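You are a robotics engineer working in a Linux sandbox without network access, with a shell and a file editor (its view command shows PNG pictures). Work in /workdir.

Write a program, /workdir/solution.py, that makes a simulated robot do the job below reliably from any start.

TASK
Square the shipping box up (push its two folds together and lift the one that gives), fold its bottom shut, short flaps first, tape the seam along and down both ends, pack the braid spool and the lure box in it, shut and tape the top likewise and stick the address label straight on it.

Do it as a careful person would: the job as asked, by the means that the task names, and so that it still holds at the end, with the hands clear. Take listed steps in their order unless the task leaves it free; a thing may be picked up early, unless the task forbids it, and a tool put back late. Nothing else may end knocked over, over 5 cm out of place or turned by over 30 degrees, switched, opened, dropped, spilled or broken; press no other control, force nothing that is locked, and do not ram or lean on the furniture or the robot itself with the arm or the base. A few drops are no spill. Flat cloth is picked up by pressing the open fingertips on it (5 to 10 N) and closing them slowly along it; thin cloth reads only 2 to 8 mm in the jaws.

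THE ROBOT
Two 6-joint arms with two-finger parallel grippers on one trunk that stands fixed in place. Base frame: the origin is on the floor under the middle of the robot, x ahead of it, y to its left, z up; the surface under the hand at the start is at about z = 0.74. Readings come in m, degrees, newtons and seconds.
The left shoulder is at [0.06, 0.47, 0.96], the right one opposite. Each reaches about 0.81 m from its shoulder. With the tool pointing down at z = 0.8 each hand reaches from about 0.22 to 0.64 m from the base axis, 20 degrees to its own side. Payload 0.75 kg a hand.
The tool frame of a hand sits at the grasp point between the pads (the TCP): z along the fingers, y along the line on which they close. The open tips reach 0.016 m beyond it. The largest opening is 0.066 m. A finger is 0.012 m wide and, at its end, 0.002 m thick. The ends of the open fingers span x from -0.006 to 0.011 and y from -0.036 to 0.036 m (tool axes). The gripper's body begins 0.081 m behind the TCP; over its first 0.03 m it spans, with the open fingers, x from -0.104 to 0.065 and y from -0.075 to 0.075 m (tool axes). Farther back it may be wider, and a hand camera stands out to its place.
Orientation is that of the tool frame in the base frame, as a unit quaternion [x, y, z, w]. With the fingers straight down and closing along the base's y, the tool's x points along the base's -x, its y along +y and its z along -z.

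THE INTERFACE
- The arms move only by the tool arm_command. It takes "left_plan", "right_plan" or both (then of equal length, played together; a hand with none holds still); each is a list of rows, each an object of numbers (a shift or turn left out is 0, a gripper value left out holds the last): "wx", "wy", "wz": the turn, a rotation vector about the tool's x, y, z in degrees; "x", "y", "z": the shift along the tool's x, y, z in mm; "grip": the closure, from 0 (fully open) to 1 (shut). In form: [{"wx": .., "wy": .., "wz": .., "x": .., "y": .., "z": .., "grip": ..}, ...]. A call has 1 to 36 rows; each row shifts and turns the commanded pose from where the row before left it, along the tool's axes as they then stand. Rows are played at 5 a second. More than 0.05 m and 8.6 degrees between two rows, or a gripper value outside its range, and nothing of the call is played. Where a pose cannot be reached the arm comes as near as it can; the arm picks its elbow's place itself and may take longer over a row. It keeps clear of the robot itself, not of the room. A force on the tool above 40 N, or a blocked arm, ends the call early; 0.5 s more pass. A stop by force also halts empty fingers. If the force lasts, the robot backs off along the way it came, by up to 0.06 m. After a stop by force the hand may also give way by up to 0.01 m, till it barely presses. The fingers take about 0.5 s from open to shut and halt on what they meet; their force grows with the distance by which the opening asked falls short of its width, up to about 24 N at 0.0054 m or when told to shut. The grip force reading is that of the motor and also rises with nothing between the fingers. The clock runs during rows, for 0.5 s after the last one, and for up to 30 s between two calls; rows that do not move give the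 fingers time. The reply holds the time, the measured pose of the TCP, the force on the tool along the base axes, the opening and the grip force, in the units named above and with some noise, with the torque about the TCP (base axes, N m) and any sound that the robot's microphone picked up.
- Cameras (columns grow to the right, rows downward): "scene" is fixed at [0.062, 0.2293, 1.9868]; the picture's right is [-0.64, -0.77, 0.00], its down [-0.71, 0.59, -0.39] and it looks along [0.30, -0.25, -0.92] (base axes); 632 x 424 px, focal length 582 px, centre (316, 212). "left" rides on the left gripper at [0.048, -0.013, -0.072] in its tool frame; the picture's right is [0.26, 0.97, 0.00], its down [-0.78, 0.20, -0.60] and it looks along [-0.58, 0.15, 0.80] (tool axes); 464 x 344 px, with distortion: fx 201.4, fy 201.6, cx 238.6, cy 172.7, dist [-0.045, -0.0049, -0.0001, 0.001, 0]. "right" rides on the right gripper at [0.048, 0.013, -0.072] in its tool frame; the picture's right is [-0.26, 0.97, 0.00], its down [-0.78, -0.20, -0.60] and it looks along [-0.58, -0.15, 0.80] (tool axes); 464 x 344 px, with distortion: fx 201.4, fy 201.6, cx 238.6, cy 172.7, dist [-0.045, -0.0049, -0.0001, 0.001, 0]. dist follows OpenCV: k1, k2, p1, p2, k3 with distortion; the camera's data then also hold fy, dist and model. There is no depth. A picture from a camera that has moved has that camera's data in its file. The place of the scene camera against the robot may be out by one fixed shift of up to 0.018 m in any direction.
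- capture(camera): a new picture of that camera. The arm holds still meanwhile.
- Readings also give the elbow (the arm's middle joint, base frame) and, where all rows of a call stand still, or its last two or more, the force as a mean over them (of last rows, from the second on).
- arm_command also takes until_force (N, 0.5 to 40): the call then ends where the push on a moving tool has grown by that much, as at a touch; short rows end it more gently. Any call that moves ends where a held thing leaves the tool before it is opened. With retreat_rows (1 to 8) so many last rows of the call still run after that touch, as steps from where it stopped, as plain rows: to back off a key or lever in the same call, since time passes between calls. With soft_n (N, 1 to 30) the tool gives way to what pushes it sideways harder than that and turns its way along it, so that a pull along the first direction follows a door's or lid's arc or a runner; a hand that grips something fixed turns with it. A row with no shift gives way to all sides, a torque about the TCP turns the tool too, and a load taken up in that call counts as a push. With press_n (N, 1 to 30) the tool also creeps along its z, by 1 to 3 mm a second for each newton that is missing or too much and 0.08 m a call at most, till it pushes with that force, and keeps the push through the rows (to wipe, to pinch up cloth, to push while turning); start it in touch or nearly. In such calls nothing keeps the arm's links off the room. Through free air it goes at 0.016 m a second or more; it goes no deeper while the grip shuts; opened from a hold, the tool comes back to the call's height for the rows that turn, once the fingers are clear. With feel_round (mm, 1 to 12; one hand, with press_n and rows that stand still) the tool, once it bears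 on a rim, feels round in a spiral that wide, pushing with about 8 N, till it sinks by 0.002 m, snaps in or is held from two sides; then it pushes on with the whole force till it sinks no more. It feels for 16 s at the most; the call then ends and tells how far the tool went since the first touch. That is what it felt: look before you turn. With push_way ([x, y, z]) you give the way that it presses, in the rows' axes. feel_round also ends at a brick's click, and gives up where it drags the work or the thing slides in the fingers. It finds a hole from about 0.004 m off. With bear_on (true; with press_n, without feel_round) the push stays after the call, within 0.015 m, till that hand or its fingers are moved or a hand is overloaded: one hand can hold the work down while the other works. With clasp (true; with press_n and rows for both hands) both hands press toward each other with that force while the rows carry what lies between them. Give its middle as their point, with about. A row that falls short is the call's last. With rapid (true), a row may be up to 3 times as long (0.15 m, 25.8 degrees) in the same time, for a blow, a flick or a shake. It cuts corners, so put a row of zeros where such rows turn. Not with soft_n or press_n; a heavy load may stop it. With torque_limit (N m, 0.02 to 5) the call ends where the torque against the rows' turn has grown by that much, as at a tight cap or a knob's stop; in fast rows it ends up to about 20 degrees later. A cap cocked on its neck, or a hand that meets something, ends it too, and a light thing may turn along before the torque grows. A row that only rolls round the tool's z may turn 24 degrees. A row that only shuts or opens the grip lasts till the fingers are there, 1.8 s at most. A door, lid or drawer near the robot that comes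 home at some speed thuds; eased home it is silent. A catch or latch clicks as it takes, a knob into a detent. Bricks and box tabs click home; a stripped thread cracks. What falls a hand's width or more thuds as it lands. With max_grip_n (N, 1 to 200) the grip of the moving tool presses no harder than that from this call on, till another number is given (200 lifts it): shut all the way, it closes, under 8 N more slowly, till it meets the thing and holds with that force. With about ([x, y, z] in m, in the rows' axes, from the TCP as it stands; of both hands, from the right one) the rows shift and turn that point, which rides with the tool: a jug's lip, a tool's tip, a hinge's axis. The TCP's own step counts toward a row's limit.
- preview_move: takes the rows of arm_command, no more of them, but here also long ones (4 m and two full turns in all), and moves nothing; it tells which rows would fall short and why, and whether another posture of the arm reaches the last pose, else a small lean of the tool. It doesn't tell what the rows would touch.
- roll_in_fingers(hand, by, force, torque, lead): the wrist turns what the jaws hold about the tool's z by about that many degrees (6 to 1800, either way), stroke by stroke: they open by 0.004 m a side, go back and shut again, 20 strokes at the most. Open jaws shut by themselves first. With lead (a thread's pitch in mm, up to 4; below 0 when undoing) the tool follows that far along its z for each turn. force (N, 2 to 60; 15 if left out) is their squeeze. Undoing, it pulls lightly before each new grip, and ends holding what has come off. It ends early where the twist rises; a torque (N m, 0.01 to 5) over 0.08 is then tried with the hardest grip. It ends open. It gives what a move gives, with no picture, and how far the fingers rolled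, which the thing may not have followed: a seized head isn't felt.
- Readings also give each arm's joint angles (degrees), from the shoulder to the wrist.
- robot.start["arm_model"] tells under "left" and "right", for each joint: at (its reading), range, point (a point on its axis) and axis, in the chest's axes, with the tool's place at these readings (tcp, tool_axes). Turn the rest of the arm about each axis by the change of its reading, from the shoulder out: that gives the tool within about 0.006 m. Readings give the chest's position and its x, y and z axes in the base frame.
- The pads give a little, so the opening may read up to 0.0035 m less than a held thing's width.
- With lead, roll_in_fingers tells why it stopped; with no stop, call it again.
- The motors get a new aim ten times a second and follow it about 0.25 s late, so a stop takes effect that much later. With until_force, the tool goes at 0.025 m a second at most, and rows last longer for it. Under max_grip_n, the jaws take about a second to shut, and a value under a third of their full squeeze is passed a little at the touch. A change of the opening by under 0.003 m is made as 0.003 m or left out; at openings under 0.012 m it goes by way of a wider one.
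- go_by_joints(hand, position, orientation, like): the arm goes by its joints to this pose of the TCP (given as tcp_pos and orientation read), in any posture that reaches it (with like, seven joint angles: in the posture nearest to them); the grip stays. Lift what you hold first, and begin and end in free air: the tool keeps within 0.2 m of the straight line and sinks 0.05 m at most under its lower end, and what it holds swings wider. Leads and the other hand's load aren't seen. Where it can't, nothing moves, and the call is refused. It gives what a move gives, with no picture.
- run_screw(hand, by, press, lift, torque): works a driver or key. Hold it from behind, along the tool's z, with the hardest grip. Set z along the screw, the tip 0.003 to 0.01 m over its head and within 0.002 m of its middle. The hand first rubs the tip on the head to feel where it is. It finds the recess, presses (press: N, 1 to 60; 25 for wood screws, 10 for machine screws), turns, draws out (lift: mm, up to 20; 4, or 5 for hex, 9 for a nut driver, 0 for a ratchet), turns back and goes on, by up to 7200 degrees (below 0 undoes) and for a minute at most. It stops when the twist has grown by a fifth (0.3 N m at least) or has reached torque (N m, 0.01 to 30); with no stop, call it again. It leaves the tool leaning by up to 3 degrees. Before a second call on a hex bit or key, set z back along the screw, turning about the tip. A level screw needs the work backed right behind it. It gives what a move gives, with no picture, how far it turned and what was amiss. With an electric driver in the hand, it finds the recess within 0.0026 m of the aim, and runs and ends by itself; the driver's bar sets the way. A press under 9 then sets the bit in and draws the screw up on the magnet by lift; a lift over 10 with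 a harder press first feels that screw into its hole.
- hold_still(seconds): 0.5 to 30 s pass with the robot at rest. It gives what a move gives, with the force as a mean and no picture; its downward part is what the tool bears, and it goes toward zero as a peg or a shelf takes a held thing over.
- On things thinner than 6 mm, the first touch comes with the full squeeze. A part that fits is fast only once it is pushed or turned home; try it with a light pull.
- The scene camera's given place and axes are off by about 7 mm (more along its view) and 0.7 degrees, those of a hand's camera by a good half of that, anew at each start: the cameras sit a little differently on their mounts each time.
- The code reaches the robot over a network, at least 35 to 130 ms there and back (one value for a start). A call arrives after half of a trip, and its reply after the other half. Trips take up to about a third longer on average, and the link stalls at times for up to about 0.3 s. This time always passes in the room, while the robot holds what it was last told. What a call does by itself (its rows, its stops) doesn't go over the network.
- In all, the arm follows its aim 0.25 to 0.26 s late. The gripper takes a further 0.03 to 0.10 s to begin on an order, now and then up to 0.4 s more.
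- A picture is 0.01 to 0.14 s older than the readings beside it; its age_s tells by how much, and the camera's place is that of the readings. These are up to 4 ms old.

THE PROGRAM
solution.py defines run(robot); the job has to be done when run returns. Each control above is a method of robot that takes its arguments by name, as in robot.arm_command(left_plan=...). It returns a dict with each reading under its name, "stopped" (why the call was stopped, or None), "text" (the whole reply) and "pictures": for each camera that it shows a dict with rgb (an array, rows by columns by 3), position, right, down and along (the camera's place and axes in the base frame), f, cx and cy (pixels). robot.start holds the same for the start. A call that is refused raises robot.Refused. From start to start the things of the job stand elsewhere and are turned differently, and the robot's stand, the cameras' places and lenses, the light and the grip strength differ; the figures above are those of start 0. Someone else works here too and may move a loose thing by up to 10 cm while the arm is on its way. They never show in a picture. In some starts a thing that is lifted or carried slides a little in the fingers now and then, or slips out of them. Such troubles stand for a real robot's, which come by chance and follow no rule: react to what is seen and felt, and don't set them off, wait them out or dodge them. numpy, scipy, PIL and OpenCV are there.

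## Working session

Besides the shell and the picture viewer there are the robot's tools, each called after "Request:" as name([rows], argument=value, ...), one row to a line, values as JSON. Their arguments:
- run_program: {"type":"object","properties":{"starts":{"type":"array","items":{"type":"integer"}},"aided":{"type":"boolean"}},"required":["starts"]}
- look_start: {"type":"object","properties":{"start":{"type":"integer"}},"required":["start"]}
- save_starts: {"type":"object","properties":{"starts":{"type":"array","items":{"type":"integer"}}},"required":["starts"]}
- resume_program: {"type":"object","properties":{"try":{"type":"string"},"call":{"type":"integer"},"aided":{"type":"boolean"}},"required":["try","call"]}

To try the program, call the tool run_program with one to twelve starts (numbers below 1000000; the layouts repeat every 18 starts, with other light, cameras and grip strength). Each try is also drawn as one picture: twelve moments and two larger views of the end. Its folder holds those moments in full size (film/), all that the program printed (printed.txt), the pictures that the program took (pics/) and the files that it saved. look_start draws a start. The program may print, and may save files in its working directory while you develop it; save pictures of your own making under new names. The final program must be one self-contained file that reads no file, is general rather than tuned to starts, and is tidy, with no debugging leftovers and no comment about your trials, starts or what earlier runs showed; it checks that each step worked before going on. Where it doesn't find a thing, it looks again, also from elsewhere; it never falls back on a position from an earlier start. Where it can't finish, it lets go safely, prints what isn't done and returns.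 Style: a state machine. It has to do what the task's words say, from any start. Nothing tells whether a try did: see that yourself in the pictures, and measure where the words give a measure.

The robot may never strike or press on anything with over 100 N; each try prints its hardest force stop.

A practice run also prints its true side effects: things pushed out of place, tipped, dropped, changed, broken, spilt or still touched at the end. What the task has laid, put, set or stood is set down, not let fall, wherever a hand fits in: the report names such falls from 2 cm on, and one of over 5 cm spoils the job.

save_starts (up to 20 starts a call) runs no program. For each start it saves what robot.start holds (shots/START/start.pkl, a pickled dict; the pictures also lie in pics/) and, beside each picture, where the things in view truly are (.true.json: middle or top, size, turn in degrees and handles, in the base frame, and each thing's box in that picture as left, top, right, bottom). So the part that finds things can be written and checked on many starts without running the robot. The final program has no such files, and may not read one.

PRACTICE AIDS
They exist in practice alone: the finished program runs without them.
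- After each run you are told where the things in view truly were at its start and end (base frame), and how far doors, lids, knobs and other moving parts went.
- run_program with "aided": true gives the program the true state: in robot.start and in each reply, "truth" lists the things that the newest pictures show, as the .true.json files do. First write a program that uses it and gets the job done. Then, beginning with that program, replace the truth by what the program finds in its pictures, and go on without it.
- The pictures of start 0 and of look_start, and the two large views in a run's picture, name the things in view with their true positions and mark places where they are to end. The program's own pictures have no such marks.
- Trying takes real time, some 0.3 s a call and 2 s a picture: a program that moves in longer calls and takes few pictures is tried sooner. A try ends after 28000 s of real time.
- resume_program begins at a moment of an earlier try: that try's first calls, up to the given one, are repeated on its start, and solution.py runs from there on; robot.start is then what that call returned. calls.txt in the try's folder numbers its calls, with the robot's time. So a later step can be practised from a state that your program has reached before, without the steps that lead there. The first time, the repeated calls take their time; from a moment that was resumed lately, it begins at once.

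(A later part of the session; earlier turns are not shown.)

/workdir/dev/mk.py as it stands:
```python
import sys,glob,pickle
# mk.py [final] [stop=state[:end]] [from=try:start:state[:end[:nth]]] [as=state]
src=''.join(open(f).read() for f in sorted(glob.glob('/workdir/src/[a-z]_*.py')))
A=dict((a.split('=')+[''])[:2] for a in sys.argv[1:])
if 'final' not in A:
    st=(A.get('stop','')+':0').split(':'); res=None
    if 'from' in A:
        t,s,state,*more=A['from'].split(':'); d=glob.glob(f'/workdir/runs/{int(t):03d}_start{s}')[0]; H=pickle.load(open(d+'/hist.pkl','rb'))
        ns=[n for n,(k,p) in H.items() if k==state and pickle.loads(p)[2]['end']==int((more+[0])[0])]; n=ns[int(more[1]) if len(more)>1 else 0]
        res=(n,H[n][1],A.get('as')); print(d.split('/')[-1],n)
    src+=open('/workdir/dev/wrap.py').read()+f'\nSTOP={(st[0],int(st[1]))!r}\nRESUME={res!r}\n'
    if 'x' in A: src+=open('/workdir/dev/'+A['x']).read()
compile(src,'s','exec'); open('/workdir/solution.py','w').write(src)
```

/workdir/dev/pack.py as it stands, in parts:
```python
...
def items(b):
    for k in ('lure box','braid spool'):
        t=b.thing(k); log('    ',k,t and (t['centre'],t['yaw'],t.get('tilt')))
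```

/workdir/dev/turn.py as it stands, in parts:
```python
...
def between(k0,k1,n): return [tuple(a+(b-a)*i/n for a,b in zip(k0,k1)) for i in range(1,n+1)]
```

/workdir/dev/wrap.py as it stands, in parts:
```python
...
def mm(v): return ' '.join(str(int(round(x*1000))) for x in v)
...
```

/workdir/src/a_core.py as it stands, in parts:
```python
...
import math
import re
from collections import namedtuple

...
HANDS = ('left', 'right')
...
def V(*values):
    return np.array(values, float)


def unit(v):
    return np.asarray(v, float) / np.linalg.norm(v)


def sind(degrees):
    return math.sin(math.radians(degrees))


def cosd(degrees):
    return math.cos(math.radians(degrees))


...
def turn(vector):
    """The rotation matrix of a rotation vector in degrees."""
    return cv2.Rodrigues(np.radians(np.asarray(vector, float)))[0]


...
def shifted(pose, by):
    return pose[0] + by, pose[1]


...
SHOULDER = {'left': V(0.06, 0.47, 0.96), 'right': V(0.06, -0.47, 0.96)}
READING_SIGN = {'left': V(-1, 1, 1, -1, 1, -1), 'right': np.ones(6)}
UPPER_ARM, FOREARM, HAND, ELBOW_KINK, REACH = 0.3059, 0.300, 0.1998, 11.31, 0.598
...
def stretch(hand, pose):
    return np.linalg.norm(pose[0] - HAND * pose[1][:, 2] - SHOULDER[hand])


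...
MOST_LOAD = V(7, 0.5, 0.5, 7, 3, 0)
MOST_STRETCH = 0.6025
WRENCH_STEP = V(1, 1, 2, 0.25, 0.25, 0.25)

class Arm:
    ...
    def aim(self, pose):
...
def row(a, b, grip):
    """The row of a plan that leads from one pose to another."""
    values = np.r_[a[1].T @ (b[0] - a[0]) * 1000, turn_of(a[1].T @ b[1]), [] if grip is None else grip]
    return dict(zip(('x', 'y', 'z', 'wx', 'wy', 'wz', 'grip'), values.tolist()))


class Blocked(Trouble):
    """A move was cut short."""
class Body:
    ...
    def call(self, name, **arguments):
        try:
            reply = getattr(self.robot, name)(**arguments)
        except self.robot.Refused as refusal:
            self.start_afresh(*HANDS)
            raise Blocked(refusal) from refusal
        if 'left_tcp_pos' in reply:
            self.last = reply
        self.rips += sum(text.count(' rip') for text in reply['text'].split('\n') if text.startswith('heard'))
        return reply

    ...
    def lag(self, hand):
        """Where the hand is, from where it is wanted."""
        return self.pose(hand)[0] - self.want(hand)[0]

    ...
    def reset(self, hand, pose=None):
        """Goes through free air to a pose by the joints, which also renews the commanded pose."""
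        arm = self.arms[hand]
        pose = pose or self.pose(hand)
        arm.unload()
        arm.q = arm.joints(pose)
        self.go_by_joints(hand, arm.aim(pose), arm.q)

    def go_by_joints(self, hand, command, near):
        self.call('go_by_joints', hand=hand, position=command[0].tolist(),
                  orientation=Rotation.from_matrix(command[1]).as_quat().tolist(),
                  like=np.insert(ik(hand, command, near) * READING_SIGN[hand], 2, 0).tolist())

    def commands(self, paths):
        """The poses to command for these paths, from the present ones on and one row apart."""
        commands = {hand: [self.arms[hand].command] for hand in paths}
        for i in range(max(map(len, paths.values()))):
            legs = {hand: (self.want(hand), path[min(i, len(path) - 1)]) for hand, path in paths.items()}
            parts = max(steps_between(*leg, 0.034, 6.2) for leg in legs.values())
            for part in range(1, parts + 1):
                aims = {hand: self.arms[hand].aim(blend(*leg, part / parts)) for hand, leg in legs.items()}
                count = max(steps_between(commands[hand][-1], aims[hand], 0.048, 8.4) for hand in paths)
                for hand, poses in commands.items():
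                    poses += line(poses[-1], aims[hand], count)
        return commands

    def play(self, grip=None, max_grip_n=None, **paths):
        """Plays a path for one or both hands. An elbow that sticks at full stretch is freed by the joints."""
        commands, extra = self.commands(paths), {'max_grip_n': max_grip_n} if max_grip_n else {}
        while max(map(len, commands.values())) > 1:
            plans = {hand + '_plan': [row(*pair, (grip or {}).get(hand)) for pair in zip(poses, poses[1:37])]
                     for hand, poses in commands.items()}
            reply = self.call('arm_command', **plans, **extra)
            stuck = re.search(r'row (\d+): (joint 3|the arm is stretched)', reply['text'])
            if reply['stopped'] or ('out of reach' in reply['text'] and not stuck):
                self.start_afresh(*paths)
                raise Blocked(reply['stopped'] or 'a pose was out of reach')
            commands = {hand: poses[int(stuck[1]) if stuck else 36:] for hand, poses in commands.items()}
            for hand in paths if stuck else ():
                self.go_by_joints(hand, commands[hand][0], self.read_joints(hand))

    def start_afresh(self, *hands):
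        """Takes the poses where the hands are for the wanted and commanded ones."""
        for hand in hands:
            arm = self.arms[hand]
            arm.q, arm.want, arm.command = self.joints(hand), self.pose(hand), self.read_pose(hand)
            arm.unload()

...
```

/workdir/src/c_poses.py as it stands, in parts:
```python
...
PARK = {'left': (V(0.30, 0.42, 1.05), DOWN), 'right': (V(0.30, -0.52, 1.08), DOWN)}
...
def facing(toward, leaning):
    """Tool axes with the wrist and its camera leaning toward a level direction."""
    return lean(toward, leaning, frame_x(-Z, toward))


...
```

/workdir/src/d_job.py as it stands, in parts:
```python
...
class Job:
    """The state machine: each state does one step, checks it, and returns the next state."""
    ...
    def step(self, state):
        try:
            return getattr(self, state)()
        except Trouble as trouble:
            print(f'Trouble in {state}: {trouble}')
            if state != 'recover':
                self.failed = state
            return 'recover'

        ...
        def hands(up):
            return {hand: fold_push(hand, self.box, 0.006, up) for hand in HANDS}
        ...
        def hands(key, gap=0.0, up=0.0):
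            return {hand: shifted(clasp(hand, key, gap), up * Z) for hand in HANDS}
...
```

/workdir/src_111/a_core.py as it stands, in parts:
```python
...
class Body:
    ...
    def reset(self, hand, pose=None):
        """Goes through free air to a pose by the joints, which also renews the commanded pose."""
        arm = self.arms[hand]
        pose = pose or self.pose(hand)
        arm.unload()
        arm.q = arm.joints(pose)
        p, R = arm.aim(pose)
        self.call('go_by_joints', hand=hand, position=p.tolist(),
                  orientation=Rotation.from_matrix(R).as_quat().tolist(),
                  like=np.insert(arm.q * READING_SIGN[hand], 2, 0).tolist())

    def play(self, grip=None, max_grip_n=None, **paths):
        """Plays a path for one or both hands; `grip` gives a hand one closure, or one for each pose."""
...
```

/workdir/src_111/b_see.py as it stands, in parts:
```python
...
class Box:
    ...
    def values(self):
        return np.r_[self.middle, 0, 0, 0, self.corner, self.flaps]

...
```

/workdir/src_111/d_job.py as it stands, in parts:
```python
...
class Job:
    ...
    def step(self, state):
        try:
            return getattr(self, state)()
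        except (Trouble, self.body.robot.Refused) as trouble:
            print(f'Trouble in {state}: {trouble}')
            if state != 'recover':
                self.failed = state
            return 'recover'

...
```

```bash
cd /workdir; cat > dev/x3.py <<'E'

def survey(self):
    global MOST_STRETCH
    b=self.body; rng=np.random.default_rng(1); h='left'
    b.reset('right',PARK['right'])
    def pose(az,el,d,R): return SHOULDER[h]+d*V(cosd(az)*cosd(el),sind(az)*cosd(el),sind(el))+HAND*R[:,2],R
    R0=facing(unit(V(-1,1,0)),50); home=pose(-40,40,0.5,R0)
    e=lambda: b.last['left_joint angles'][3]
    for MOST_STRETCH in (0.605,0.604,0.6025,0.601):
        out=[]
        b.reset(h,home)
        for i in range(25):
            P=[pose(-40+rng.uniform(-12,12),40+rng.uniform(-6,6),rng.uniform(0.59,0.63),turn(rng.uniform(-15,15,3))@R0) for k in range(6)]
            try: b.play(left=P+[pose(-40,40,0.596,R0)])
            except Blocked as x: out.append('B')
            out.append(round(e()))
            if e()<11:
                for tr in range(3):
                    c=b.arms[h].command; u=unit(c[0]-HAND*c[1][:,2]-SHOULDER[h]); far=shifted(c,u*(0.609-stretch(h,c)))
                    b.call('arm_command',left_plan=[row(c,far,None),row(far,far,None),row(far,c,None),row(c,c,None)]); out.append(f'>{e():.0f}({mm(b.lag(h))})')
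                    if e()>11: break
                b.reset(h,home); out.append(f'home{e():.0f}')
        print(MOST_STRETCH,*out)
Job.survey=survey
E
python3 dev/mk.py x=x3.py
```

```text
(no output)
```

Request:
run_program(starts=[0], aided=true)

```text
start 0: the program ran to its end; ended at 700 s after 157 calls; force stops 0; side effects: none; picture: runs/114_start0/film.png
truly, at the start (base frame, m): shipping box middle [0.4, -0.09, 0.742], turned -90.0 degrees; braid spool middle [0.358, 0.067, 0.76], turned -87.0 degrees; shipping box inside top [0.355, -0.09, 0.828], turned -90.0 degrees; lure box middle [0.29, 0.14, 0.757], turned -87.0 degrees; address label middle [0.52, 0.14, 0.815], turned -90.0 degrees; shipping box front bottom flap middle [0.306, -0.09, 0.742], turned to 0.0 degrees (shut 90.0, open 0.0); shipping box left bottom flap middle [0.31, -0.055, 0.749], turned to 0.0 degrees (shut 90.0, open 0.0); shipping box back bottom flap middle [0.306, -0.26, 0.752], turned to 0.0 degrees (shut 90.0, open 0.0); shipping box left wall middle [0.4, -0.055, 0.749], turned to 2.0 degrees (shut 90.0, open 0.0); shipping box back wall middle [0.4, -0.26, 0.752], turned to 178.0 degrees (shut 90.0, open 0.0); shipping box front top flap middle [0.494, -0.09, 0.742], turned to 0.0 degrees (shut 90.0, open 0.0); shipping box left top flap middle [0.49, -0.055, 0.749], turned to 0.0 degrees (shut 90.0, open 0.0); shipping box back top flap middle [0.494, -0.26, 0.752], turned to 0.0 degrees (shut 90.0, open 0.0); label feeder middle [0.546, 0.14, 0.777], turned -90.0 degrees; red tape gun middle [0.414, -0.491, 0.769], turned 10.0 degrees; leaflet middle [0.734, -0.175, 0.873], turned -90.0 degrees
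truly, at the end (base frame, m): shipping box middle [0.4, -0.09, 0.742], turned -90.0 degrees; braid spool middle [0.358, 0.067, 0.76], turned -87.0 degrees; shipping box inside top [0.355, -0.09, 0.828], turned -90.0 degrees; lure box middle [0.29, 0.14, 0.757], turned -87.0 degrees; address label middle [0.52, 0.14, 0.815], turned -90.0 degrees; red tape gun middle [0.414, -0.491, 0.769], turned 10.0 degrees; shipping box right bottom flap middle [0.31, -0.295, 0.745], turned to -0.0 degrees (shut 90.0, open 0.0); shipping box back bottom flap middle [0.306, -0.26, 0.752], turned to 0.0 degrees (shut 90.0, open 0.0); shipping box back wall middle [0.4, -0.26, 0.752], turned to 178.0 degrees (shut 90.0, open 0.0); label feeder middle [0.546, 0.14, 0.777], turned -90.0 degrees
truly, parts that move: shipping box front bottom flap turns from 90 (shut) to 0 (open) degrees: 0 at the start, 0 to 0 on the way, 0 at the end; shipping box left bottom flap turns from 90 (shut) to 0 (open) degrees: 0 at the start, 0 to 0 on the way, 0 at the end; shipping box back bottom flap turns from 90 (shut) to 0 (open) degrees: 0 at the start, 0 to 0 on the way, 0 at the end; shipping box left wall turns from 90 (shut) to 0 (open) degrees: 2 at the start, 2 to 2 on the way, 2 at the end; shipping box back wall turns from 90 (shut) to 0 (open) degrees: 178 at the start, 178 to 178 on the way, 178 at the end; shipping box front top flap turns from 90 (shut) to 0 (open) degrees: 0 at the start, 0 to 0 on the way, 0 at the end; shipping box left top flap turns from 90 (shut) to 0 (open) degrees: 0 at the start, 0 to 0 on the way, 0 at the end; shipping box back top flap turns from 90 (shut) to 0 (open) degrees: 0 at the start, 0 to 0 on the way, 0 at the end
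0.605 32 31 2 >9(4 -9 2) >9(4 -8 3) >9(4 -8 3) home2 2 >9(10 -8 -4) >9(10 -8 -3) >9(10 -8 -3) home2 2 >8(12 -7 -3) >8(12 -7 -3) >8(12 -7 -3) home2 31 32 31 31 32 31 31 31 2 >8(7 -6 1) >8(7 -6 2) >8(7 -6 2) home2 2 >8(7 -5 3) >9(7 -5 3) >11(7 -5 2) home2 2 >9(9 -6 -1) >9(9 -5 0) >9(9 -5 0) home2 2 >7(7 -6 4) >7(7 -6 2) >7(7 -6 2) home2 2 >2(-1 1 11) >2(-2 1 11) >2(-1 1 11) home2 2 >6(7 -6 3) >7(7 -5 4) >7(7 -5 4) home2 2 >10(7 -6 2) >10(7 -6 0) >10(7 -6 0) home2 2 >8(10 -9 -9) >8(10 -9 -9) >8(10 -9 -9) home2 2 >7(13 -7 -10) >7(13 -7 -10) >7(13 -7 -10) home2 2 >8(7 -5 3) >8(8 -5 3) >8(8 -5 3) home2 32 32
0.604 31 31 31 31 34 32 32 30 30 32 30 33 32 34 32 32 33 34 33 34 33 34 32 34 32
0.6025 31 32 32 31 33 31 34 30 31 32 32 31 32 32 31 30 34 31 31 30 30 32 33 31 32
0.601 34 30 32 32 32 30 31 29 33 33 31 32 30 32 32 32 31 32 30 31 32 31 31 30 30
Not done: square the box up, fold the bottom shut, tape the bottom, pack the box, fold the top shut, tape the top, stick the label on
```

```bash
cd /workdir; cat > /tmp/e.py <<'E'
import sys; sys.path.insert(0,'dev'); from ed import *
sub('a','import re\n','')
sub('a',"MOST_STRETCH = 0.6025\n","MOST_STRETCH = 0.602  # from the shoulder to the wrist; any farther, and the elbow may snap through\n")
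sub('a',"""        try:
            reply = getattr(self.robot, name)(**arguments)
        except self.robot.Refused as refusal:
            self.start_afresh(*HANDS)
            raise Blocked(refusal) from refusal
""","""        reply = getattr(self.robot, name)(**arguments)
""")
sub('d',"except Trouble as trouble:","except (Trouble, self.body.robot.Refused) as trouble:")
between('a',"        self.go_by_joints(hand, arm.aim(pose), arm.q)","    def commands(",'''        p, R = arm.aim(pose)
        self.call('go_by_joints', hand=hand, position=p.tolist(),
                  orientation=Rotation.from_matrix(R).as_quat().tolist(),
                  like=np.insert(arm.q * READING_SIGN[hand], 2, 0).tolist())

''')
between('a','        """Plays a path for one or both hands. An elbow',"    def start_afresh(",'''        """Plays a path for one or both hands; `grip` gives hands their closures."""
        commands, extra = self.commands(paths), {'max_grip_n': max_grip_n} if max_grip_n else {}
        plans = {hand + '_plan': [row(*pair, (grip or {}).get(hand)) for pair in zip(poses, poses[1:])]
                 for hand, poses in commands.items()}
        for first in range(0, max(map(len, plans.values())), 36):
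            reply = self.call('arm_command', **{name: plan[first:first + 36] for name, plan in plans.items()}, **extra)
            if reply['stopped'] or 'out of reach' in reply['text']:
                self.start_afresh(*paths)
                for hand in () if reply['stopped'] else paths:
                    self.reset(hand)
                raise Blocked(reply['stopped'] or 'a pose was out of reach')

''')
E
python3 /tmp/e.py; python3 dev/mk.py stop=turn_over; awk 'length>120' src/*.py
```

```text
(no output)
```

Request:
run_program(starts=[39,26,50,52,54,61,66,29], aided=true)

```text
start 39: the program ran to its end; ended at 586 s after 280 calls; force stops 0; side effects: none; picture: runs/115_start39/film.png
truly, at the start (base frame, m): braid spool middle [0.383, 0.111, 0.76], turned -95.0 degrees; shipping box inside top [0.355, -0.14, 0.828], turned -90.0 degrees; lure box middle [0.283, 0.071, 0.757], turned 96.0 degrees; address label middle [0.52, 0.09, 0.815], turned -90.0 degrees; shipping box left wall middle [0.4, -0.105, 0.749], turned to 2.0 degrees (shut 90.0, open 0.0); shipping box back wall middle [0.4, -0.31, 0.752], turned to 178.0 degrees (shut 90.0, open 0.0); shipping box front bottom flap middle [0.306, -0.14, 0.742], turned to 0.0 degrees (shut 90.0, open 0.0); shipping box left bottom flap middle [0.31, -0.105, 0.749], turned to 0.0 degrees (shut 90.0, open 0.0); shipping box back bottom flap middle [0.306, -0.31, 0.752], turned to 0.0 degrees (shut 90.0, open 0.0); shipping box front top flap middle [0.494, -0.14, 0.742], turned to 0.0 degrees (shut 90.0, open 0.0); shipping box left top flap middle [0.49, -0.105, 0.749], turned to 0.0 degrees (shut 90.0, open 0.0); shipping box back top flap middle [0.494, -0.31, 0.752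], turned to 0.0 degrees (shut 90.0, open 0.0); label feeder middle [0.546, 0.09, 0.777], turned -90.0 degrees; leaflet middle [0.734, -0.225, 0.873], turned -90.0 degrees; red tape gun middle [0.414, -0.541, 0.769], turned 10.0 degrees
truly, at the end (base frame, m): shipping box middle [0.437, -0.037, 0.876], turned 145.0 degrees; braid spool middle [0.383, 0.111, 0.76], turned -95.0 degrees; shipping box inside top [0.387, -0.108, 0.921], turned 145.0 degrees; lure box middle [0.288, 0.086, 0.757], turned 104.0 degrees; address label middle [0.52, 0.09, 0.815], turned -90.0 degrees; shipping box left bottom flap middle [0.45, -0.15, 0.923], turned to 90.0 degrees (shut 90.0, open 0.0); shipping box left wall middle [0.484, -0.176, 0.876], turned to 87.8 degrees (shut 90.0, open 0.0); shipping box right bottom flap middle [0.319, -0.062, 0.923], turned to 90.0 degrees (shut 90.0, open 0.0); shipping box right wall middle [0.285, -0.036, 0.876], turned to 87.8 degrees (shut 90.0, open 0.0); shipping box back bottom flap middle [0.357, -0.14, 0.927], turned to 90.2 degrees (shut 90.0, open 0.0); shipping box front bottom flap middle [0.412, -0.072, 0.927], turned to 90.3 degrees (shut 90.0, open 0.0); shipping box back wall middle [0.332, -0.175, 0.876], turned to 92.2 degrees (shut 90.0, open 0.0); shipping box left top flap middle [0.485, -0.177, 0.787], turned to -1.3 degrees (shut 90.0, open 0.0); shipping box right top flap middle [0.285, -0.037, 0.787], turned to 0.7 degrees (shut 90.0, open 0.0); shipping box back top flap middle [0.333, -0.175, 0.783], turned to 1.3 degrees (shut 90.0, open 0.0); leaflet middle [0.734, -0.225, 0.873], turned -90.0 degrees
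truly, parts that move: shipping box left wall turns from 90 (shut) to 0 (open) degrees: 2 at the start, 2 to 135 on the way, 87.8 at the end; shipping box back wall turns from 90 (shut) to 0 (open) degrees: 178 at the start, 45 to 178 on the way, 92.2 at the end; shipping box front bottom flap turns from 90 (shut) to 0 (open) degrees: 0 at the start, -10.8 to 90.3 on the way, 90.3 at the end; shipping box left bottom flap turns from 90 (shut) to 0 (open) degrees: 0 at the start, 0 to 144.6 on the way, 90 at the end; shipping box back bottom flap turns from 90 (shut) to 0 (open) degrees: 0 at the start, -11.2 to 90.3 on the way, 90.2 at the end; shipping box front top flap turns from 90 (shut) to 0 (open) degrees: 0 at the start, -1.4 to 7.2 on the way, 0 at the end; shipping box left top flap turns from 90 (shut) to 0 (open) degrees: 0 at the start, -1.5 to 0 on the way, -1.3 at the end; shipping box back top flap turns from 90 (shut) to 0 (open) degrees: 0 at the start, -1.3 to 2.8 on the way, 1.3 at the end
Not done: pack the box, fold the top shut, tape the top, stick the label on

start 26: the program ran to its end; ended at 569 s after 279 calls; force stops 0; side effects: none; picture: runs/115_start26/film.png
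truly, at the start (base frame, m): shipping box middle [0.45, -0.14, 0.742], turned -90.0 degrees; braid spool middle [0.464, 0.036, 0.76], turned 100.0 degrees; shipping box inside top [0.405, -0.14, 0.828], turned -90.0 degrees; lure box middle [0.363, 0.125, 0.757], turned -11.0 degrees; address label middle [0.57, 0.09, 0.815], turned -90.0 degrees; label feeder middle [0.596, 0.09, 0.777], turned -90.0 degrees; shipping box back bottom flap middle [0.356, -0.31, 0.752], turned to 0.0 degrees (shut 90.0, open 0.0); shipping box front bottom flap middle [0.356, -0.14, 0.742], turned to 0.0 degrees (shut 90.0, open 0.0); shipping box left bottom flap middle [0.36, -0.105, 0.749], turned to 0.0 degrees (shut 90.0, open 0.0); shipping box back wall middle [0.45, -0.31, 0.752], turned to 178.0 degrees (shut 90.0, open 0.0); shipping box left wall middle [0.45, -0.105, 0.749], turned to 2.0 degrees (shut 90.0, open 0.0); black crank grip middle [0.48, 0.435, 0.766], turned -90.0 degrees; shipping box left top flap middle [0.54, -0.105, 0.749], turned to 0.0 degrees (shut 90.0, open 0.0); shipping box back top flap middle [0.544, -0.31, 0.752], turned to 0.0 degrees (shut 90.0, open 0.0); shipping box front top flap middle [0.544, -0.14, 0.742], turned to 0.0 degrees (shut 90.0, open 0.0); gold cap nut middle [0.55, 0.45, 0.757], turned -90.0 degrees
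truly, at the end (base frame, m): shipping box middle [0.456, -0.037, 0.876], turned 141.0 degrees; braid spool middle [0.464, 0.036, 0.76], turned 100.0 degrees; shipping box inside top [0.401, -0.104, 0.921], turned 141.0 degrees; lure box middle [0.363, 0.125, 0.757], turned -11.0 degrees; address label middle [0.57, 0.09, 0.815], turned -90.0 degrees; shipping box left bottom flap middle [0.46, -0.152, 0.923], turned to 89.9 degrees (shut 90.0, open 0.0); shipping box left wall middle [0.493, -0.18, 0.876], turned to 88.2 degrees (shut 90.0, open 0.0); shipping box right bottom flap middle [0.337, -0.053, 0.923], turned to 89.9 degrees (shut 90.0, open 0.0); shipping box right wall middle [0.305, -0.025, 0.876], turned to 88.2 degrees (shut 90.0, open 0.0); shipping box back bottom flap middle [0.369, -0.135, 0.927], turned to 90.2 degrees (shut 90.0, open 0.0); shipping box front bottom flap middle [0.429, -0.07, 0.927], turned to 89.9 degrees (shut 90.0, open 0.0); shipping box back wall middle [0.342, -0.168, 0.876], turned to 91.8 degrees (shut 90.0, open 0.0); shipping box left top flap middle [0.494, -0.181, 0.787], turned to -1.3 degrees (shut 90.0, open 0.0); shipping box right top flap middle [0.305, -0.025, 0.787], turned to 0.7 degrees (shut 90.0, open 0.0); shipping box back top flap middle [0.342, -0.167, 0.783], turned to 1.3 degrees (shut 90.0, open 0.0); shipping box front top flap middle [0.455, -0.038, 0.783], turned to 1.7 degrees (shut 90.0, open 0.0)
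truly, parts that move: shipping box back bottom flap turns from 90 (shut) to 0 (open) degrees: 0 at the start, -12.9 to 90.3 on the way, 90.2 at the end; shipping box front bottom flap turns from 90 (shut) to 0 (open) degrees: 0 at the start, -11.5 to 90.3 on the way, 89.9 at the end; shipping box left bottom flap turns from 90 (shut) to 0 (open) degrees: 0 at the start, 0 to 143.9 on the way, 89.9 at the end; shipping box back wall turns from 90 (shut) to 0 (open) degrees: 178 at the start, 45 to 178 on the way, 91.8 at the end; shipping box left wall turns from 90 (shut) to 0 (open) degrees: 2 at the start, 2 to 135 on the way, 88.2 at the end; shipping box left top flap turns from 90 (shut) to 0 (open) degrees: 0 at the start, -1.6 to 0 on the way, -1.3 at the end; shipping box back top flap turns from 90 (shut) to 0 (open) degrees: 0 at the start, -1.5 to 5.7 on the way, 1.3 at the end; shipping box front top flap turns from 90 (shut) to 0 (open) degrees: 0 at the start, 0 to 10 on the way, 1.7 at the end
Not done: pack the box, fold the top shut, tape the top, stick the label on

start 50: the program ran to its end; ended at 544 s after 281 calls; force stops 0; side effects: none; picture: runs/115_start50/film.png
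truly, at the start (base frame, m): braid spool middle [0.457, 0.135, 0.76], turned -109.0 degrees; shipping box inside top [0.336, -0.107, 0.828], turned -88.0 degrees; lure box middle [0.36, 0.125, 0.757], turned -87.0 degrees; address label middle [0.611, 0.129, 0.815], turned -84.0 degrees; shipping box left bottom flap middle [0.289, -0.074, 0.749], turned to 0.0 degrees (shut 90.0, open 0.0); shipping box left wall middle [0.379, -0.071, 0.749], turned to 2.0 degrees (shut 90.0, open 0.0); shipping box front bottom flap middle [0.286, -0.109, 0.742], turned to 0.0 degrees (shut 90.0, open 0.0); shipping box back bottom flap middle [0.293, -0.279, 0.752], turned to 0.0 degrees (shut 90.0, open 0.0); shipping box back wall middle [0.386, -0.275, 0.752], turned to 178.0 degrees (shut 90.0, open 0.0); shipping box left top flap middle [0.469, -0.067, 0.749], turned to 0.0 degrees (shut 90.0, open 0.0); shipping box front top flap middle [0.474, -0.102, 0.742], turned to 0.0 degrees (shut 90.0, open 0.0); shipping box back top flap middle [0.48, -0.272, 0.752], turned to 0.0 degrees (shut 90.0, open 0.0)
truly, at the end (base frame, m): shipping box middle [0.429, -0.033, 0.876], turned 147.0 degrees; braid spool middle [0.457, 0.135, 0.76], turned -109.0 degrees; shipping box inside top [0.382, -0.105, 0.921], turned 147.0 degrees; lure box middle [0.36, 0.125, 0.757], turned -87.0 degrees; address label middle [0.611, 0.129, 0.815], turned -84.0 degrees; shipping box left bottom flap middle [0.445, -0.146, 0.923], turned to 89.9 degrees (shut 90.0, open 0.0); shipping box left wall middle [0.48, -0.171, 0.876], turned to 87.8 degrees (shut 90.0, open 0.0); shipping box right bottom flap middle [0.312, -0.062, 0.923], turned to 89.9 degrees (shut 90.0, open 0.0); shipping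 box right wall middle [0.277, -0.036, 0.876], turned to 87.8 degrees (shut 90.0, open 0.0); shipping box back bottom flap middle [0.352, -0.138, 0.927], turned to 90.2 degrees (shut 90.0, open 0.0); shipping box front bottom flap middle [0.406, -0.069, 0.927], turned to 90.2 degrees (shut 90.0, open 0.0); shipping box back wall middle [0.328, -0.174, 0.876], turned to 92.2 degrees (shut 90.0, open 0.0); shipping box left top flap middle [0.481, -0.172, 0.787], turned to -1.2 degrees (shut 90.0, open 0.0); shipping box right top flap middle [0.278, -0.037, 0.787], turned to 0.7 degrees (shut 90.0, open 0.0); shipping box back top flap middle [0.329, -0.174, 0.783], turned to 1.3 degrees (shut 90.0, open 0.0); shipping box front top flap middle [0.429, -0.033, 0.783], turned to 0.1 degrees (shut 90.0, open 0.0)
truly, parts that move: shipping box left bottom flap turns from 90 (shut) to 0 (open) degrees: 0 at the start, 0 to 144.2 on the way, 89.9 at the end; shipping box left wall turns from 90 (shut) to 0 (open) degrees: 2 at the start, 2 to 135 on the way, 87.8 at the end; shipping box front bottom flap turns from 90 (shut) to 0 (open) degrees: 0 at the start, -12.1 to 90.3 on the way, 90.2 at the end; shipping box back bottom flap turns from 90 (shut) to 0 (open) degrees: 0 at the start, -13.2 to 90.3 on the way, 90.2 at the end; shipping box back wall turns from 90 (shut) to 0 (open) degrees: 178 at the start, 45 to 178 on the way, 92.2 at the end; shipping box left top flap turns from 90 (shut) to 0 (open) degrees: 0 at the start, -1.4 to 0 on the way, -1.2 at the end; shipping box front top flap turns from 90 (shut) to 0 (open) degrees: 0 at the start, -1.7 to 6.4 on the way, 0.1 at the end; shipping box back top flap turns from 90 (shut) to 0 (open) degrees: 0 at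 the start, -1.1 to 3.9 on the way, 1.3 at the end
Not done: pack the box, fold the top shut, tape the top, stick the label on

start 52: the program ran to its end; ended at 564 s after 282 calls; force stops 0; side effects: none; picture: runs/115_start52/film.png
truly, at the start (base frame, m): braid spool middle [0.438, 0.17, 0.76], turned 127.0 degrees; shipping box inside top [0.42, -0.087, 0.828], turned -73.0 degrees; lure box middle [0.329, 0.174, 0.757], turned -110.0 degrees; address label middle [0.553, 0.155, 0.815], turned -93.0 degrees; shipping box left bottom flap middle [0.367, -0.066, 0.749], turned to 0.0 degrees (shut 90.0, open 0.0); shipping box front bottom flap middle [0.373, -0.101, 0.742], turned to 0.0 degrees (shut 90.0, open 0.0); shipping box left wall middle [0.453, -0.04, 0.749], turned to 2.0 degrees (shut 90.0, open 0.0); shipping box back bottom flap middle [0.423, -0.263, 0.752], turned to 0.0 degrees (shut 90.0, open 0.0); shipping box left top flap middle [0.539, -0.014, 0.749], turned to 0.0 degrees (shut 90.0, open 0.0); shipping box back wall middle [0.513, -0.236, 0.752], turned to 178.0 degrees (shut 90.0, open 0.0); shipping box front top flap middle [0.553, -0.046, 0.742], turned to 0.0 degrees (shut 90.0, open 0.0); shipping box back top flap middle [0.602, -0.209, 0.752], turned to 0.0 degrees (shut 90.0, open 0.0); label feeder middle [0.579, 0.153, 0.777], turned -93.0 degrees; red tape gun middle [0.524, -0.423, 0.769], turned 3.0 degrees
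truly, at the end (base frame, m): shipping box middle [0.428, -0.041, 0.876], turned 147.0 degrees; braid spool middle [0.438, 0.17, 0.76], turned 127.0 degrees; shipping box inside top [0.38, -0.114, 0.921], turned 147.0 degrees; lure box middle [0.329, 0.174, 0.757], turned -110.0 degrees; address label middle [0.553, 0.155, 0.815], turned -93.0 degrees; shipping box left bottom flap middle [0.444, -0.154, 0.923], turned to 90.0 degrees (shut 90.0, open 0.0); shipping box left wall middle [0.479, -0.179, 0.876], turned to 88.0 degrees (shut 90.0, open 0.0); shipping box right bottom flap middle [0.311, -0.07, 0.923], turned to 90.0 degrees (shut 90.0, open 0.0); shipping box right wall middle [0.276, -0.045, 0.876], turned to 88.0 degrees (shut 90.0, open 0.0); shipping box back bottom flap middle [0.351, -0.147, 0.927], turned to 90.2 degrees (shut 90.0, open 0.0); shipping box front bottom flap middle [0.404, -0.077, 0.927], turned to 90.3 degrees (shut 90.0, open 0.0); shipping box back wall middle [0.328, -0.183, 0.876], turned to 92.0 degrees (shut 90.0, open 0.0); shipping box left top flap middle [0.48, -0.18, 0.787], turned to -1.0 degrees (shut 90.0, open 0.0); shipping box right top flap middle [0.276, -0.046, 0.787], turned to 0.7 degrees (shut 90.0, open 0.0); shipping box back top flap middle [0.328, -0.183, 0.783], turned to 1.1 degrees (shut 90.0, open 0.0); shipping box front top flap middle [0.428, -0.041, 0.783], turned to -0.6 degrees (shut 90.0, open 0.0)
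truly, parts that move: shipping box left bottom flap turns from 90 (shut) to 0 (open) degrees: 0 at the start, 0 to 144.4 on the way, 90 at the end; shipping box front bottom flap turns from 90 (shut) to 0 (open) degrees: 0 at the start, -10.1 to 90.3 on the way, 90.3 at the end; shipping box left wall turns from 90 (shut) to 0 (open) degrees: 2 at the start, 2 to 135 on the way, 88 at the end; shipping box back bottom flap turns from 90 (shut) to 0 (open) degrees: 0 at the start, -10.2 to 90.3 on the way, 90.2 at the end; shipping box left top flap turns from 90 (shut) to 0 (open) degrees: 0 at the start, -1.1 to 0 on the way, -1 at the end; shipping box back wall turns from 90 (shut) to 0 (open) degrees: 178 at the start, 45 to 178 on the way, 92 at the end; shipping box front top flap turns from 90 (shut) to 0 (open) degrees: 0 at the start, -2.4 to 7.4 on the way, -0.6 at the end; shipping box back top flap turns from 90 (shut) to 0 (open) degrees: 0 at the start, -2.1 to 3 on the way, 1.1 at the end
Not done: pack the box, fold the top shut, tape the top, stick the label on

start 54: the program ran to its end; ended at 750 s after 391 calls; force stops 0; side effects: none; picture: runs/115_start54/film.png
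truly, at the start (base frame, m): braid spool middle [0.358, 0.067, 0.76], turned -87.0 degrees; shipping box inside top [0.355, -0.09, 0.828], turned -90.0 degrees; lure box middle [0.29, 0.14, 0.757], turned -87.0 degrees; address label middle [0.52, 0.14, 0.815], turned -90.0 degrees; shipping box front bottom flap middle [0.306, -0.09, 0.742], turned to 0.0 degrees (shut 90.0, open 0.0); shipping box left bottom flap middle [0.31, -0.055, 0.749], turned to 0.0 degrees (shut 90.0, open 0.0); shipping box left wall middle [0.4, -0.055, 0.749], turned to 2.0 degrees (shut 90.0, open 0.0); shipping box back bottom flap middle [0.306, -0.26, 0.752], turned to 0.0 degrees (shut 90.0, open 0.0); shipping box back wall middle [0.4, -0.26, 0.752], turned to 178.0 degrees (shut 90.0, open 0.0); label feeder middle [0.546, 0.14, 0.777], turned -90.0 degrees; shipping box left top flap middle [0.49, -0.055, 0.749], turned to 0.0 degrees (shut 90.0, open 0.0); shipping box front top flap middle [0.494, -0.09, 0.742], turned to 0.0 degrees (shut 90.0, open 0.0); shipping box back top flap middle [0.494, -0.26, 0.752], turned to 0.0 degrees (shut 90.0, open 0.0); black crank grip middle [0.43, 0.485, 0.766], turned -90.0 degrees
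truly, at the end (base frame, m): shipping box middle [0.445, -0.029, 0.876], turned 146.0 degrees; braid spool middle [0.358, 0.068, 0.76], turned -87.0 degrees; shipping box inside top [0.397, -0.101, 0.921], turned 146.0 degrees; lure box middle [0.29, 0.14, 0.757], turned -87.0 degrees; address label middle [0.519, 0.142, 0.815], turned -91.0 degrees; shipping box left bottom flap middle [0.46, -0.142, 0.923], turned to 89.9 degrees (shut 90.0, open 0.0); shipping box left wall middle [0.495, -0.167, 0.876], turned to 87.7 degrees (shut 90.0, open 0.0); shipping box right bottom flap middle [0.328, -0.056, 0.923], turned to 89.9 degrees (shut 90.0, open 0.0); shipping box right wall middle [0.293, -0.031, 0.876], turned to 87.7 degrees (shut 90.0, open 0.0); shipping box back bottom flap middle [0.367, -0.133, 0.927], turned to 90.2 degrees (shut 90.0, open 0.0); shipping box front bottom flap middle [0.421, -0.065, 0.927], turned to 90.0 degrees (shut 90.0, open 0.0); shipping box back wall middle [0.343, -0.169, 0.876], turned to 92.3 degrees (shut 90.0, open 0.0); shipping box left top flap middle [0.496, -0.168, 0.787], turned to -1.3 degrees (shut 90.0, open 0.0); shipping box right top flap middle [0.294, -0.031, 0.787], turned to 0.7 degrees (shut 90.0, open 0.0); leaflet middle [0.734, -0.175, 0.873], turned -90.0 degrees; shipping box back top flap middle [0.343, -0.168, 0.783], turned to 1.3 degrees (shut 90.0, open 0.0)
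truly, parts that move: shipping box front bottom flap turns from 90 (shut) to 0 (open) degrees: 0 at the start, -10.8 to 90.3 on the way, 90 at the end; shipping box left bottom flap turns from 90 (shut) to 0 (open) degrees: 0 at the start, 0 to 144.5 on the way, 89.9 at the end; shipping box left wall turns from 90 (shut) to 0 (open) degrees: 2 at the start, 2 to 135 on the way, 87.7 at the end; shipping box back bottom flap turns from 90 (shut) to 0 (open) degrees: 0 at the start, -12 to 90.3 on the way, 90.2 at the end; shipping box back wall turns from 90 (shut) to 0 (open) degrees: 178 at the start, 45 to 178 on the way, 92.3 at the end; shipping box left top flap turns from 90 (shut) to 0 (open) degrees: 0 at the start, -1.4 to 0 on the way, -1.3 at the end; shipping box front top flap turns from 90 (shut) to 0 (open) degrees: 0 at the start, -0.4 to 7.2 on the way, 1.5 at the end; shipping box back top flap turns from 90 (shut) to 0 (open) degrees: 0 at the start, -2.3 to 2.5 on the way, 1.3 at the end
Not done: pack the box, fold the top shut, tape the top, stick the label on

start 61: the program ran to its end; ended at 673 s after 331 calls; force stops 0; side effects: none; picture: runs/115_start61/film.png
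truly, at the start (base frame, m): braid spool middle [0.394, 0.173, 0.76], turned -99.0 degrees; shipping box inside top [0.355, -0.09, 0.828], turned -90.0 degrees; lure box middle [0.249, 0.2, 0.757], turned 90.0 degrees; address label middle [0.52, 0.14, 0.815], turned -90.0 degrees; shipping box left bottom flap middle [0.31, -0.055, 0.749], turned to 0.0 degrees (shut 90.0, open 0.0); shipping box front bottom flap middle [0.306, -0.09, 0.742], turned to 0.0 degrees (shut 90.0, open 0.0); shipping box left wall middle [0.4, -0.055, 0.749], turned to 2.0 degrees (shut 90.0, open 0.0); shipping box back bottom flap middle [0.306, -0.26, 0.752], turned to 0.0 degrees (shut 90.0, open 0.0); label feeder middle [0.546, 0.14, 0.777], turned -90.0 degrees; shipping box back wall middle [0.4, -0.26, 0.752], turned to 178.0 degrees (shut 90.0, open 0.0); shipping box left top flap middle [0.49, -0.055, 0.749], turned to 0.0 degrees (shut 90.0, open 0.0); shipping box front top flap middle [0.494, -0.09, 0.742], turned to 0.0 degrees (shut 90.0, open 0.0); shipping box back top flap middle [0.494, -0.26, 0.752], turned to 0.0 degrees (shut 90.0, open 0.0)
truly, at the end (base frame, m): shipping box middle [0.438, -0.028, 0.876], turned 147.0 degrees; braid spool middle [0.394, 0.173, 0.76], turned -99.0 degrees; shipping box inside top [0.39, -0.1, 0.921], turned 147.0 degrees; lure box middle [0.249, 0.2, 0.757], turned 90.0 degrees; address label middle [0.52, 0.14, 0.815], turned -90.0 degrees; shipping box left bottom flap middle [0.455, -0.141, 0.923], turned to 90.0 degrees (shut 90.0, open 0.0); shipping box left wall middle [0.49, -0.166, 0.876], turned to 88.3 degrees (shut 90.0, open 0.0); shipping box right bottom flap middle [0.322, -0.057, 0.923], turned to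 90.0 degrees (shut 90.0, open 0.0); shipping box right wall middle [0.286, -0.032, 0.876], turned to 88.3 degrees (shut 90.0, open 0.0); shipping box back bottom flap middle [0.362, -0.134, 0.927], turned to 90.2 degrees (shut 90.0, open 0.0); shipping box front bottom flap middle [0.414, -0.064, 0.927], turned to 90.3 degrees (shut 90.0, open 0.0); shipping box back wall middle [0.338, -0.17, 0.876], turned to 91.7 degrees (shut 90.0, open 0.0); shipping box left top flap middle [0.491, -0.167, 0.787], turned to -1.3 degrees (shut 90.0, open 0.0); shipping box right top flap middle [0.287, -0.032, 0.787], turned to 0.7 degrees (shut 90.0, open 0.0); leaflet middle [0.734, -0.175, 0.873], turned -90.0 degrees; shipping box back top flap middle [0.339, -0.169, 0.783], turned to 1.3 degrees (shut 90.0, open 0.0)
truly, parts that move: shipping box left bottom flap turns from 90 (shut) to 0 (open) degrees: 0 at the start, 0 to 144.4 on the way, 90 at the end; shipping box front bottom flap turns from 90 (shut) to 0 (open) degrees: 0 at the start, -11.2 to 90.3 on the way, 90.3 at the end; shipping box left wall turns from 90 (shut) to 0 (open) degrees: 2 at the start, 2 to 135 on the way, 88.3 at the end; shipping box back bottom flap turns from 90 (shut) to 0 (open) degrees: 0 at the start, -11.7 to 90.3 on the way, 90.2 at the end; shipping box back wall turns from 90 (shut) to 0 (open) degrees: 178 at the start, 45 to 178 on the way, 91.7 at the end; shipping box left top flap turns from 90 (shut) to 0 (open) degrees: 0 at the start, -1.6 to 0 on the way, -1.3 at the end; shipping box front top flap turns from 90 (shut) to 0 (open) degrees: 0 at the start, -0.1 to 6.4 on the way, 1.2 at the end; shipping box back top flap turns from 90 (shut) to 0 (open) degrees: 0 at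 the start, -1.5 to 3.5 on the way, 1.3 at the end
Not done: pack the box, fold the top shut, tape the top, stick the label on

start 66: the program ran to its end; ended at 652 s after 320 calls; force stops 1, the hardest at 40 N; side effects: none; picture: runs/115_start66/film.png
truly, at the start (base frame, m): shipping box middle [0.401, -0.121, 0.742], turned -77.0 degrees; braid spool middle [0.388, 0.063, 0.76], turned -5.0 degrees; shipping box inside top [0.357, -0.131, 0.828], turned -77.0 degrees; lure box middle [0.528, 0.182, 0.757], turned -97.0 degrees; address label middle [0.654, 0.146, 0.815], turned -72.0 degrees; shipping box left bottom flap middle [0.305, -0.108, 0.749], turned to 0.0 degrees (shut 90.0, open 0.0); shipping box front bottom flap middle [0.309, -0.143, 0.742], turned to 0.0 degrees (shut 90.0, open 0.0); shipping box left wall middle [0.392, -0.087, 0.749], turned to 2.0 degrees (shut 90.0, open 0.0); shipping box back bottom flap middle [0.349, -0.308, 0.752], turned to 0.0 degrees (shut 90.0, open 0.0); shipping box left top flap middle [0.48, -0.066, 0.749], turned to 0.0 degrees (shut 90.0, open 0.0); shipping box back wall middle [0.44, -0.286, 0.752], turned to 178.0 degrees (shut 90.0, open 0.0); shipping box front top flap middle [0.492, -0.099, 0.742], turned to 0.0 degrees (shut 90.0, open 0.0); shipping box back top flap middle [0.531, -0.265, 0.752], turned to 0.0 degrees (shut 90.0, open 0.0); label feeder middle [0.678, 0.154, 0.777], turned -72.0 degrees
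truly, at the end (base frame, m): shipping box middle [0.429, -0.029, 0.876], turned 148.0 degrees; braid spool middle [0.389, 0.063, 0.76], turned -5.0 degrees; shipping box inside top [0.383, -0.103, 0.921], turned 148.0 degrees; lure box middle [0.528, 0.182, 0.757], turned -97.0 degrees; address label middle [0.654, 0.146, 0.815], turned -72.0 degrees; shipping box left bottom flap middle [0.447, -0.142, 0.923], turned to 90.0 degrees (shut 90.0, open 0.0); shipping box left wall middle [0.483, -0.166, 0.876], turned to 87.7 degrees (shut 90.0, open 0.0); shipping box right bottom flap middle [0.312, -0.06, 0.923], turned to 90.0 degrees (shut 90.0, open 0.0); shipping box back bottom flap middle [0.354, -0.136, 0.927], turned to 90.2 degrees (shut 90.0, open 0.0); shipping box right wall middle [0.277, -0.036, 0.876], turned to 87.7 degrees (shut 90.0, open 0.0); shipping box front bottom flap middle [0.406, -0.066, 0.927], turned to 90.3 degrees (shut 90.0, open 0.0); shipping box back wall middle [0.331, -0.173, 0.876], turned to 92.3 degrees (shut 90.0, open 0.0); shipping box left top flap middle [0.483, -0.167, 0.787], turned to -1.2 degrees (shut 90.0, open 0.0); shipping box right top flap middle [0.277, -0.036, 0.787], turned to 0.7 degrees (shut 90.0, open 0.0); shipping box back top flap middle [0.331, -0.172, 0.783], turned to 1.4 degrees (shut 90.0, open 0.0); shipping box front top flap middle [0.429, -0.03, 0.783], turned to 0.4 degrees (shut 90.0, open 0.0)
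truly, parts that move: shipping box left bottom flap turns from 90 (shut) to 0 (open) degrees: 0 at the start, 0 to 144.4 on the way, 90 at the end; shipping box front bottom flap turns from 90 (shut) to 0 (open) degrees: 0 at the start, -11.7 to 90.3 on the way, 90.3 at the end; shipping box left wall turns from 90 (shut) to 0 (open) degrees: 2 at the start, 2 to 135 on the way, 87.7 at the end; shipping box back bottom flap turns from 90 (shut) to 0 (open) degrees: 0 at the start, -13.4 to 90.3 on the way, 90.2 at the end; shipping box left top flap turns from 90 (shut) to 0 (open) degrees: 0 at the start, -1.4 to 0.1 on the way, -1.2 at the end; shipping box back wall turns from 90 (shut) to 0 (open) degrees: 178 at the start, 45 to 178 on the way, 92.3 at the end; shipping box front top flap turns from 90 (shut) to 0 (open) degrees: 0 at the start, -2.6 to 6.5 on the way, 0.4 at the end; shipping box back top flap turns from 90 (shut) to 0 (open) degrees: 0 at the start, -1.4 to 3.1 on the way, 1.4 at the end
Trouble in lift_fold: stopped in row 3 (left hand): the force on the tool passed its limit at 40 N (the readings are from after the stop); the commanded pose is now the measured one
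Not done: pack the box, fold the top shut, tape the top, stick the label on

start 29: the program ran to its end; ended at 556 s after 274 calls; force stops 0; side effects: none; picture: runs/115_start29/film.png
truly, at the start (base frame, m): braid spool middle [0.493, 0.155, 0.76], turned 89.0 degrees; shipping box inside top [0.405, -0.14, 0.828], turned -90.0 degrees; lure box middle [0.323, 0.164, 0.757], turned -91.0 degrees; address label middle [0.57, 0.09, 0.815], turned -90.0 degrees; shipping box left bottom flap middle [0.36, -0.105, 0.749], turned to 0.0 degrees (shut 90.0, open 0.0); shipping box front bottom flap middle [0.356, -0.14, 0.742], turned to 0.0 degrees (shut 90.0, open 0.0); shipping box left wall middle [0.45, -0.105, 0.749], turned to 2.0 degrees (shut 90.0, open 0.0); shipping box back bottom flap middle [0.356, -0.31, 0.752], turned to 0.0 degrees (shut 90.0, open 0.0); shipping box back wall middle [0.45, -0.31, 0.752], turned to 178.0 degrees (shut 90.0, open 0.0); shipping box left top flap middle [0.54, -0.105, 0.749], turned to 0.0 degrees (shut 90.0, open 0.0); shipping box front top flap middle [0.544, -0.14, 0.742], turned to 0.0 degrees (shut 90.0, open 0.0); shipping box back top flap middle [0.544, -0.31, 0.752], turned to 0.0 degrees (shut 90.0, open 0.0); label feeder middle [0.596, 0.09, 0.777], turned -90.0 degrees
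truly, at the end (base frame, m): shipping box middle [0.447, -0.036, 0.876], turned 142.0 degrees; braid spool middle [0.493, 0.155, 0.76], turned 89.0 degrees; shipping box inside top [0.394, -0.105, 0.921], turned 142.0 degrees; lure box middle [0.323, 0.164, 0.757], turned -91.0 degrees; address label middle [0.57, 0.09, 0.815], turned -90.0 degrees; shipping box left bottom flap middle [0.455, -0.149, 0.923], turned to 90.0 degrees (shut 90.0, open 0.0); shipping box left wall middle [0.488, -0.177, 0.876], turned to 87.7 degrees (shut 90.0, open 0.0); shipping box right bottom flap middle [0.329, -0.056, 0.923], turned to 90.0 degrees (shut 90.0, open 0.0); shipping box right wall middle [0.295, -0.028, 0.876], turned to 87.7 degrees (shut 90.0, open 0.0); shipping box back bottom flap middle [0.363, -0.135, 0.927], turned to 90.2 degrees (shut 90.0, open 0.0); shipping box front bottom flap middle [0.421, -0.07, 0.927], turned to 90.3 degrees (shut 90.0, open 0.0); shipping box back wall middle [0.336, -0.169, 0.876], turned to 92.3 degrees (shut 90.0, open 0.0); shipping box left top flap middle [0.489, -0.178, 0.787], turned to -1.2 degrees (shut 90.0, open 0.0); shipping box right top flap middle [0.296, -0.028, 0.787], turned to 0.7 degrees (shut 90.0, open 0.0); shipping box back top flap middle [0.337, -0.169, 0.783], turned to 1.2 degrees (shut 90.0, open 0.0); shipping box front top flap middle [0.447, -0.037, 0.783], turned to 1.4 degrees (shut 90.0, open 0.0)
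truly, parts that move: shipping box left bottom flap turns from 90 (shut) to 0 (open) degrees: 0 at the start, 0 to 143.9 on the way, 90 at the end; shipping box front bottom flap turns from 90 (shut) to 0 (open) degrees: 0 at the start, -11.1 to 90.3 on the way, 90.3 at the end; shipping box left wall turns from 90 (shut) to 0 (open) degrees: 2 at the start, 2 to 135 on the way, 87.7 at the end; shipping box back bottom flap turns from 90 (shut) to 0 (open) degrees: 0 at the start, -12.3 to 90.3 on the way, 90.2 at the end; shipping box back wall turns from 90 (shut) to 0 (open) degrees: 178 at the start, 45 to 178 on the way, 92.3 at the end; shipping box left top flap turns from 90 (shut) to 0 (open) degrees: 0 at the start, -1.5 to 0 on the way, -1.2 at the end; shipping box front top flap turns from 90 (shut) to 0 (open) degrees: 0 at the start, -0.2 to 5.7 on the way, 1.4 at the end; shipping box back top flap turns from 90 (shut) to 0 (open) degrees: 0 at the start, -1.4 to 3.4 on the way, 1.2 at the end
Not done: pack the box, fold the top shut, tape the top, stick the label on
```

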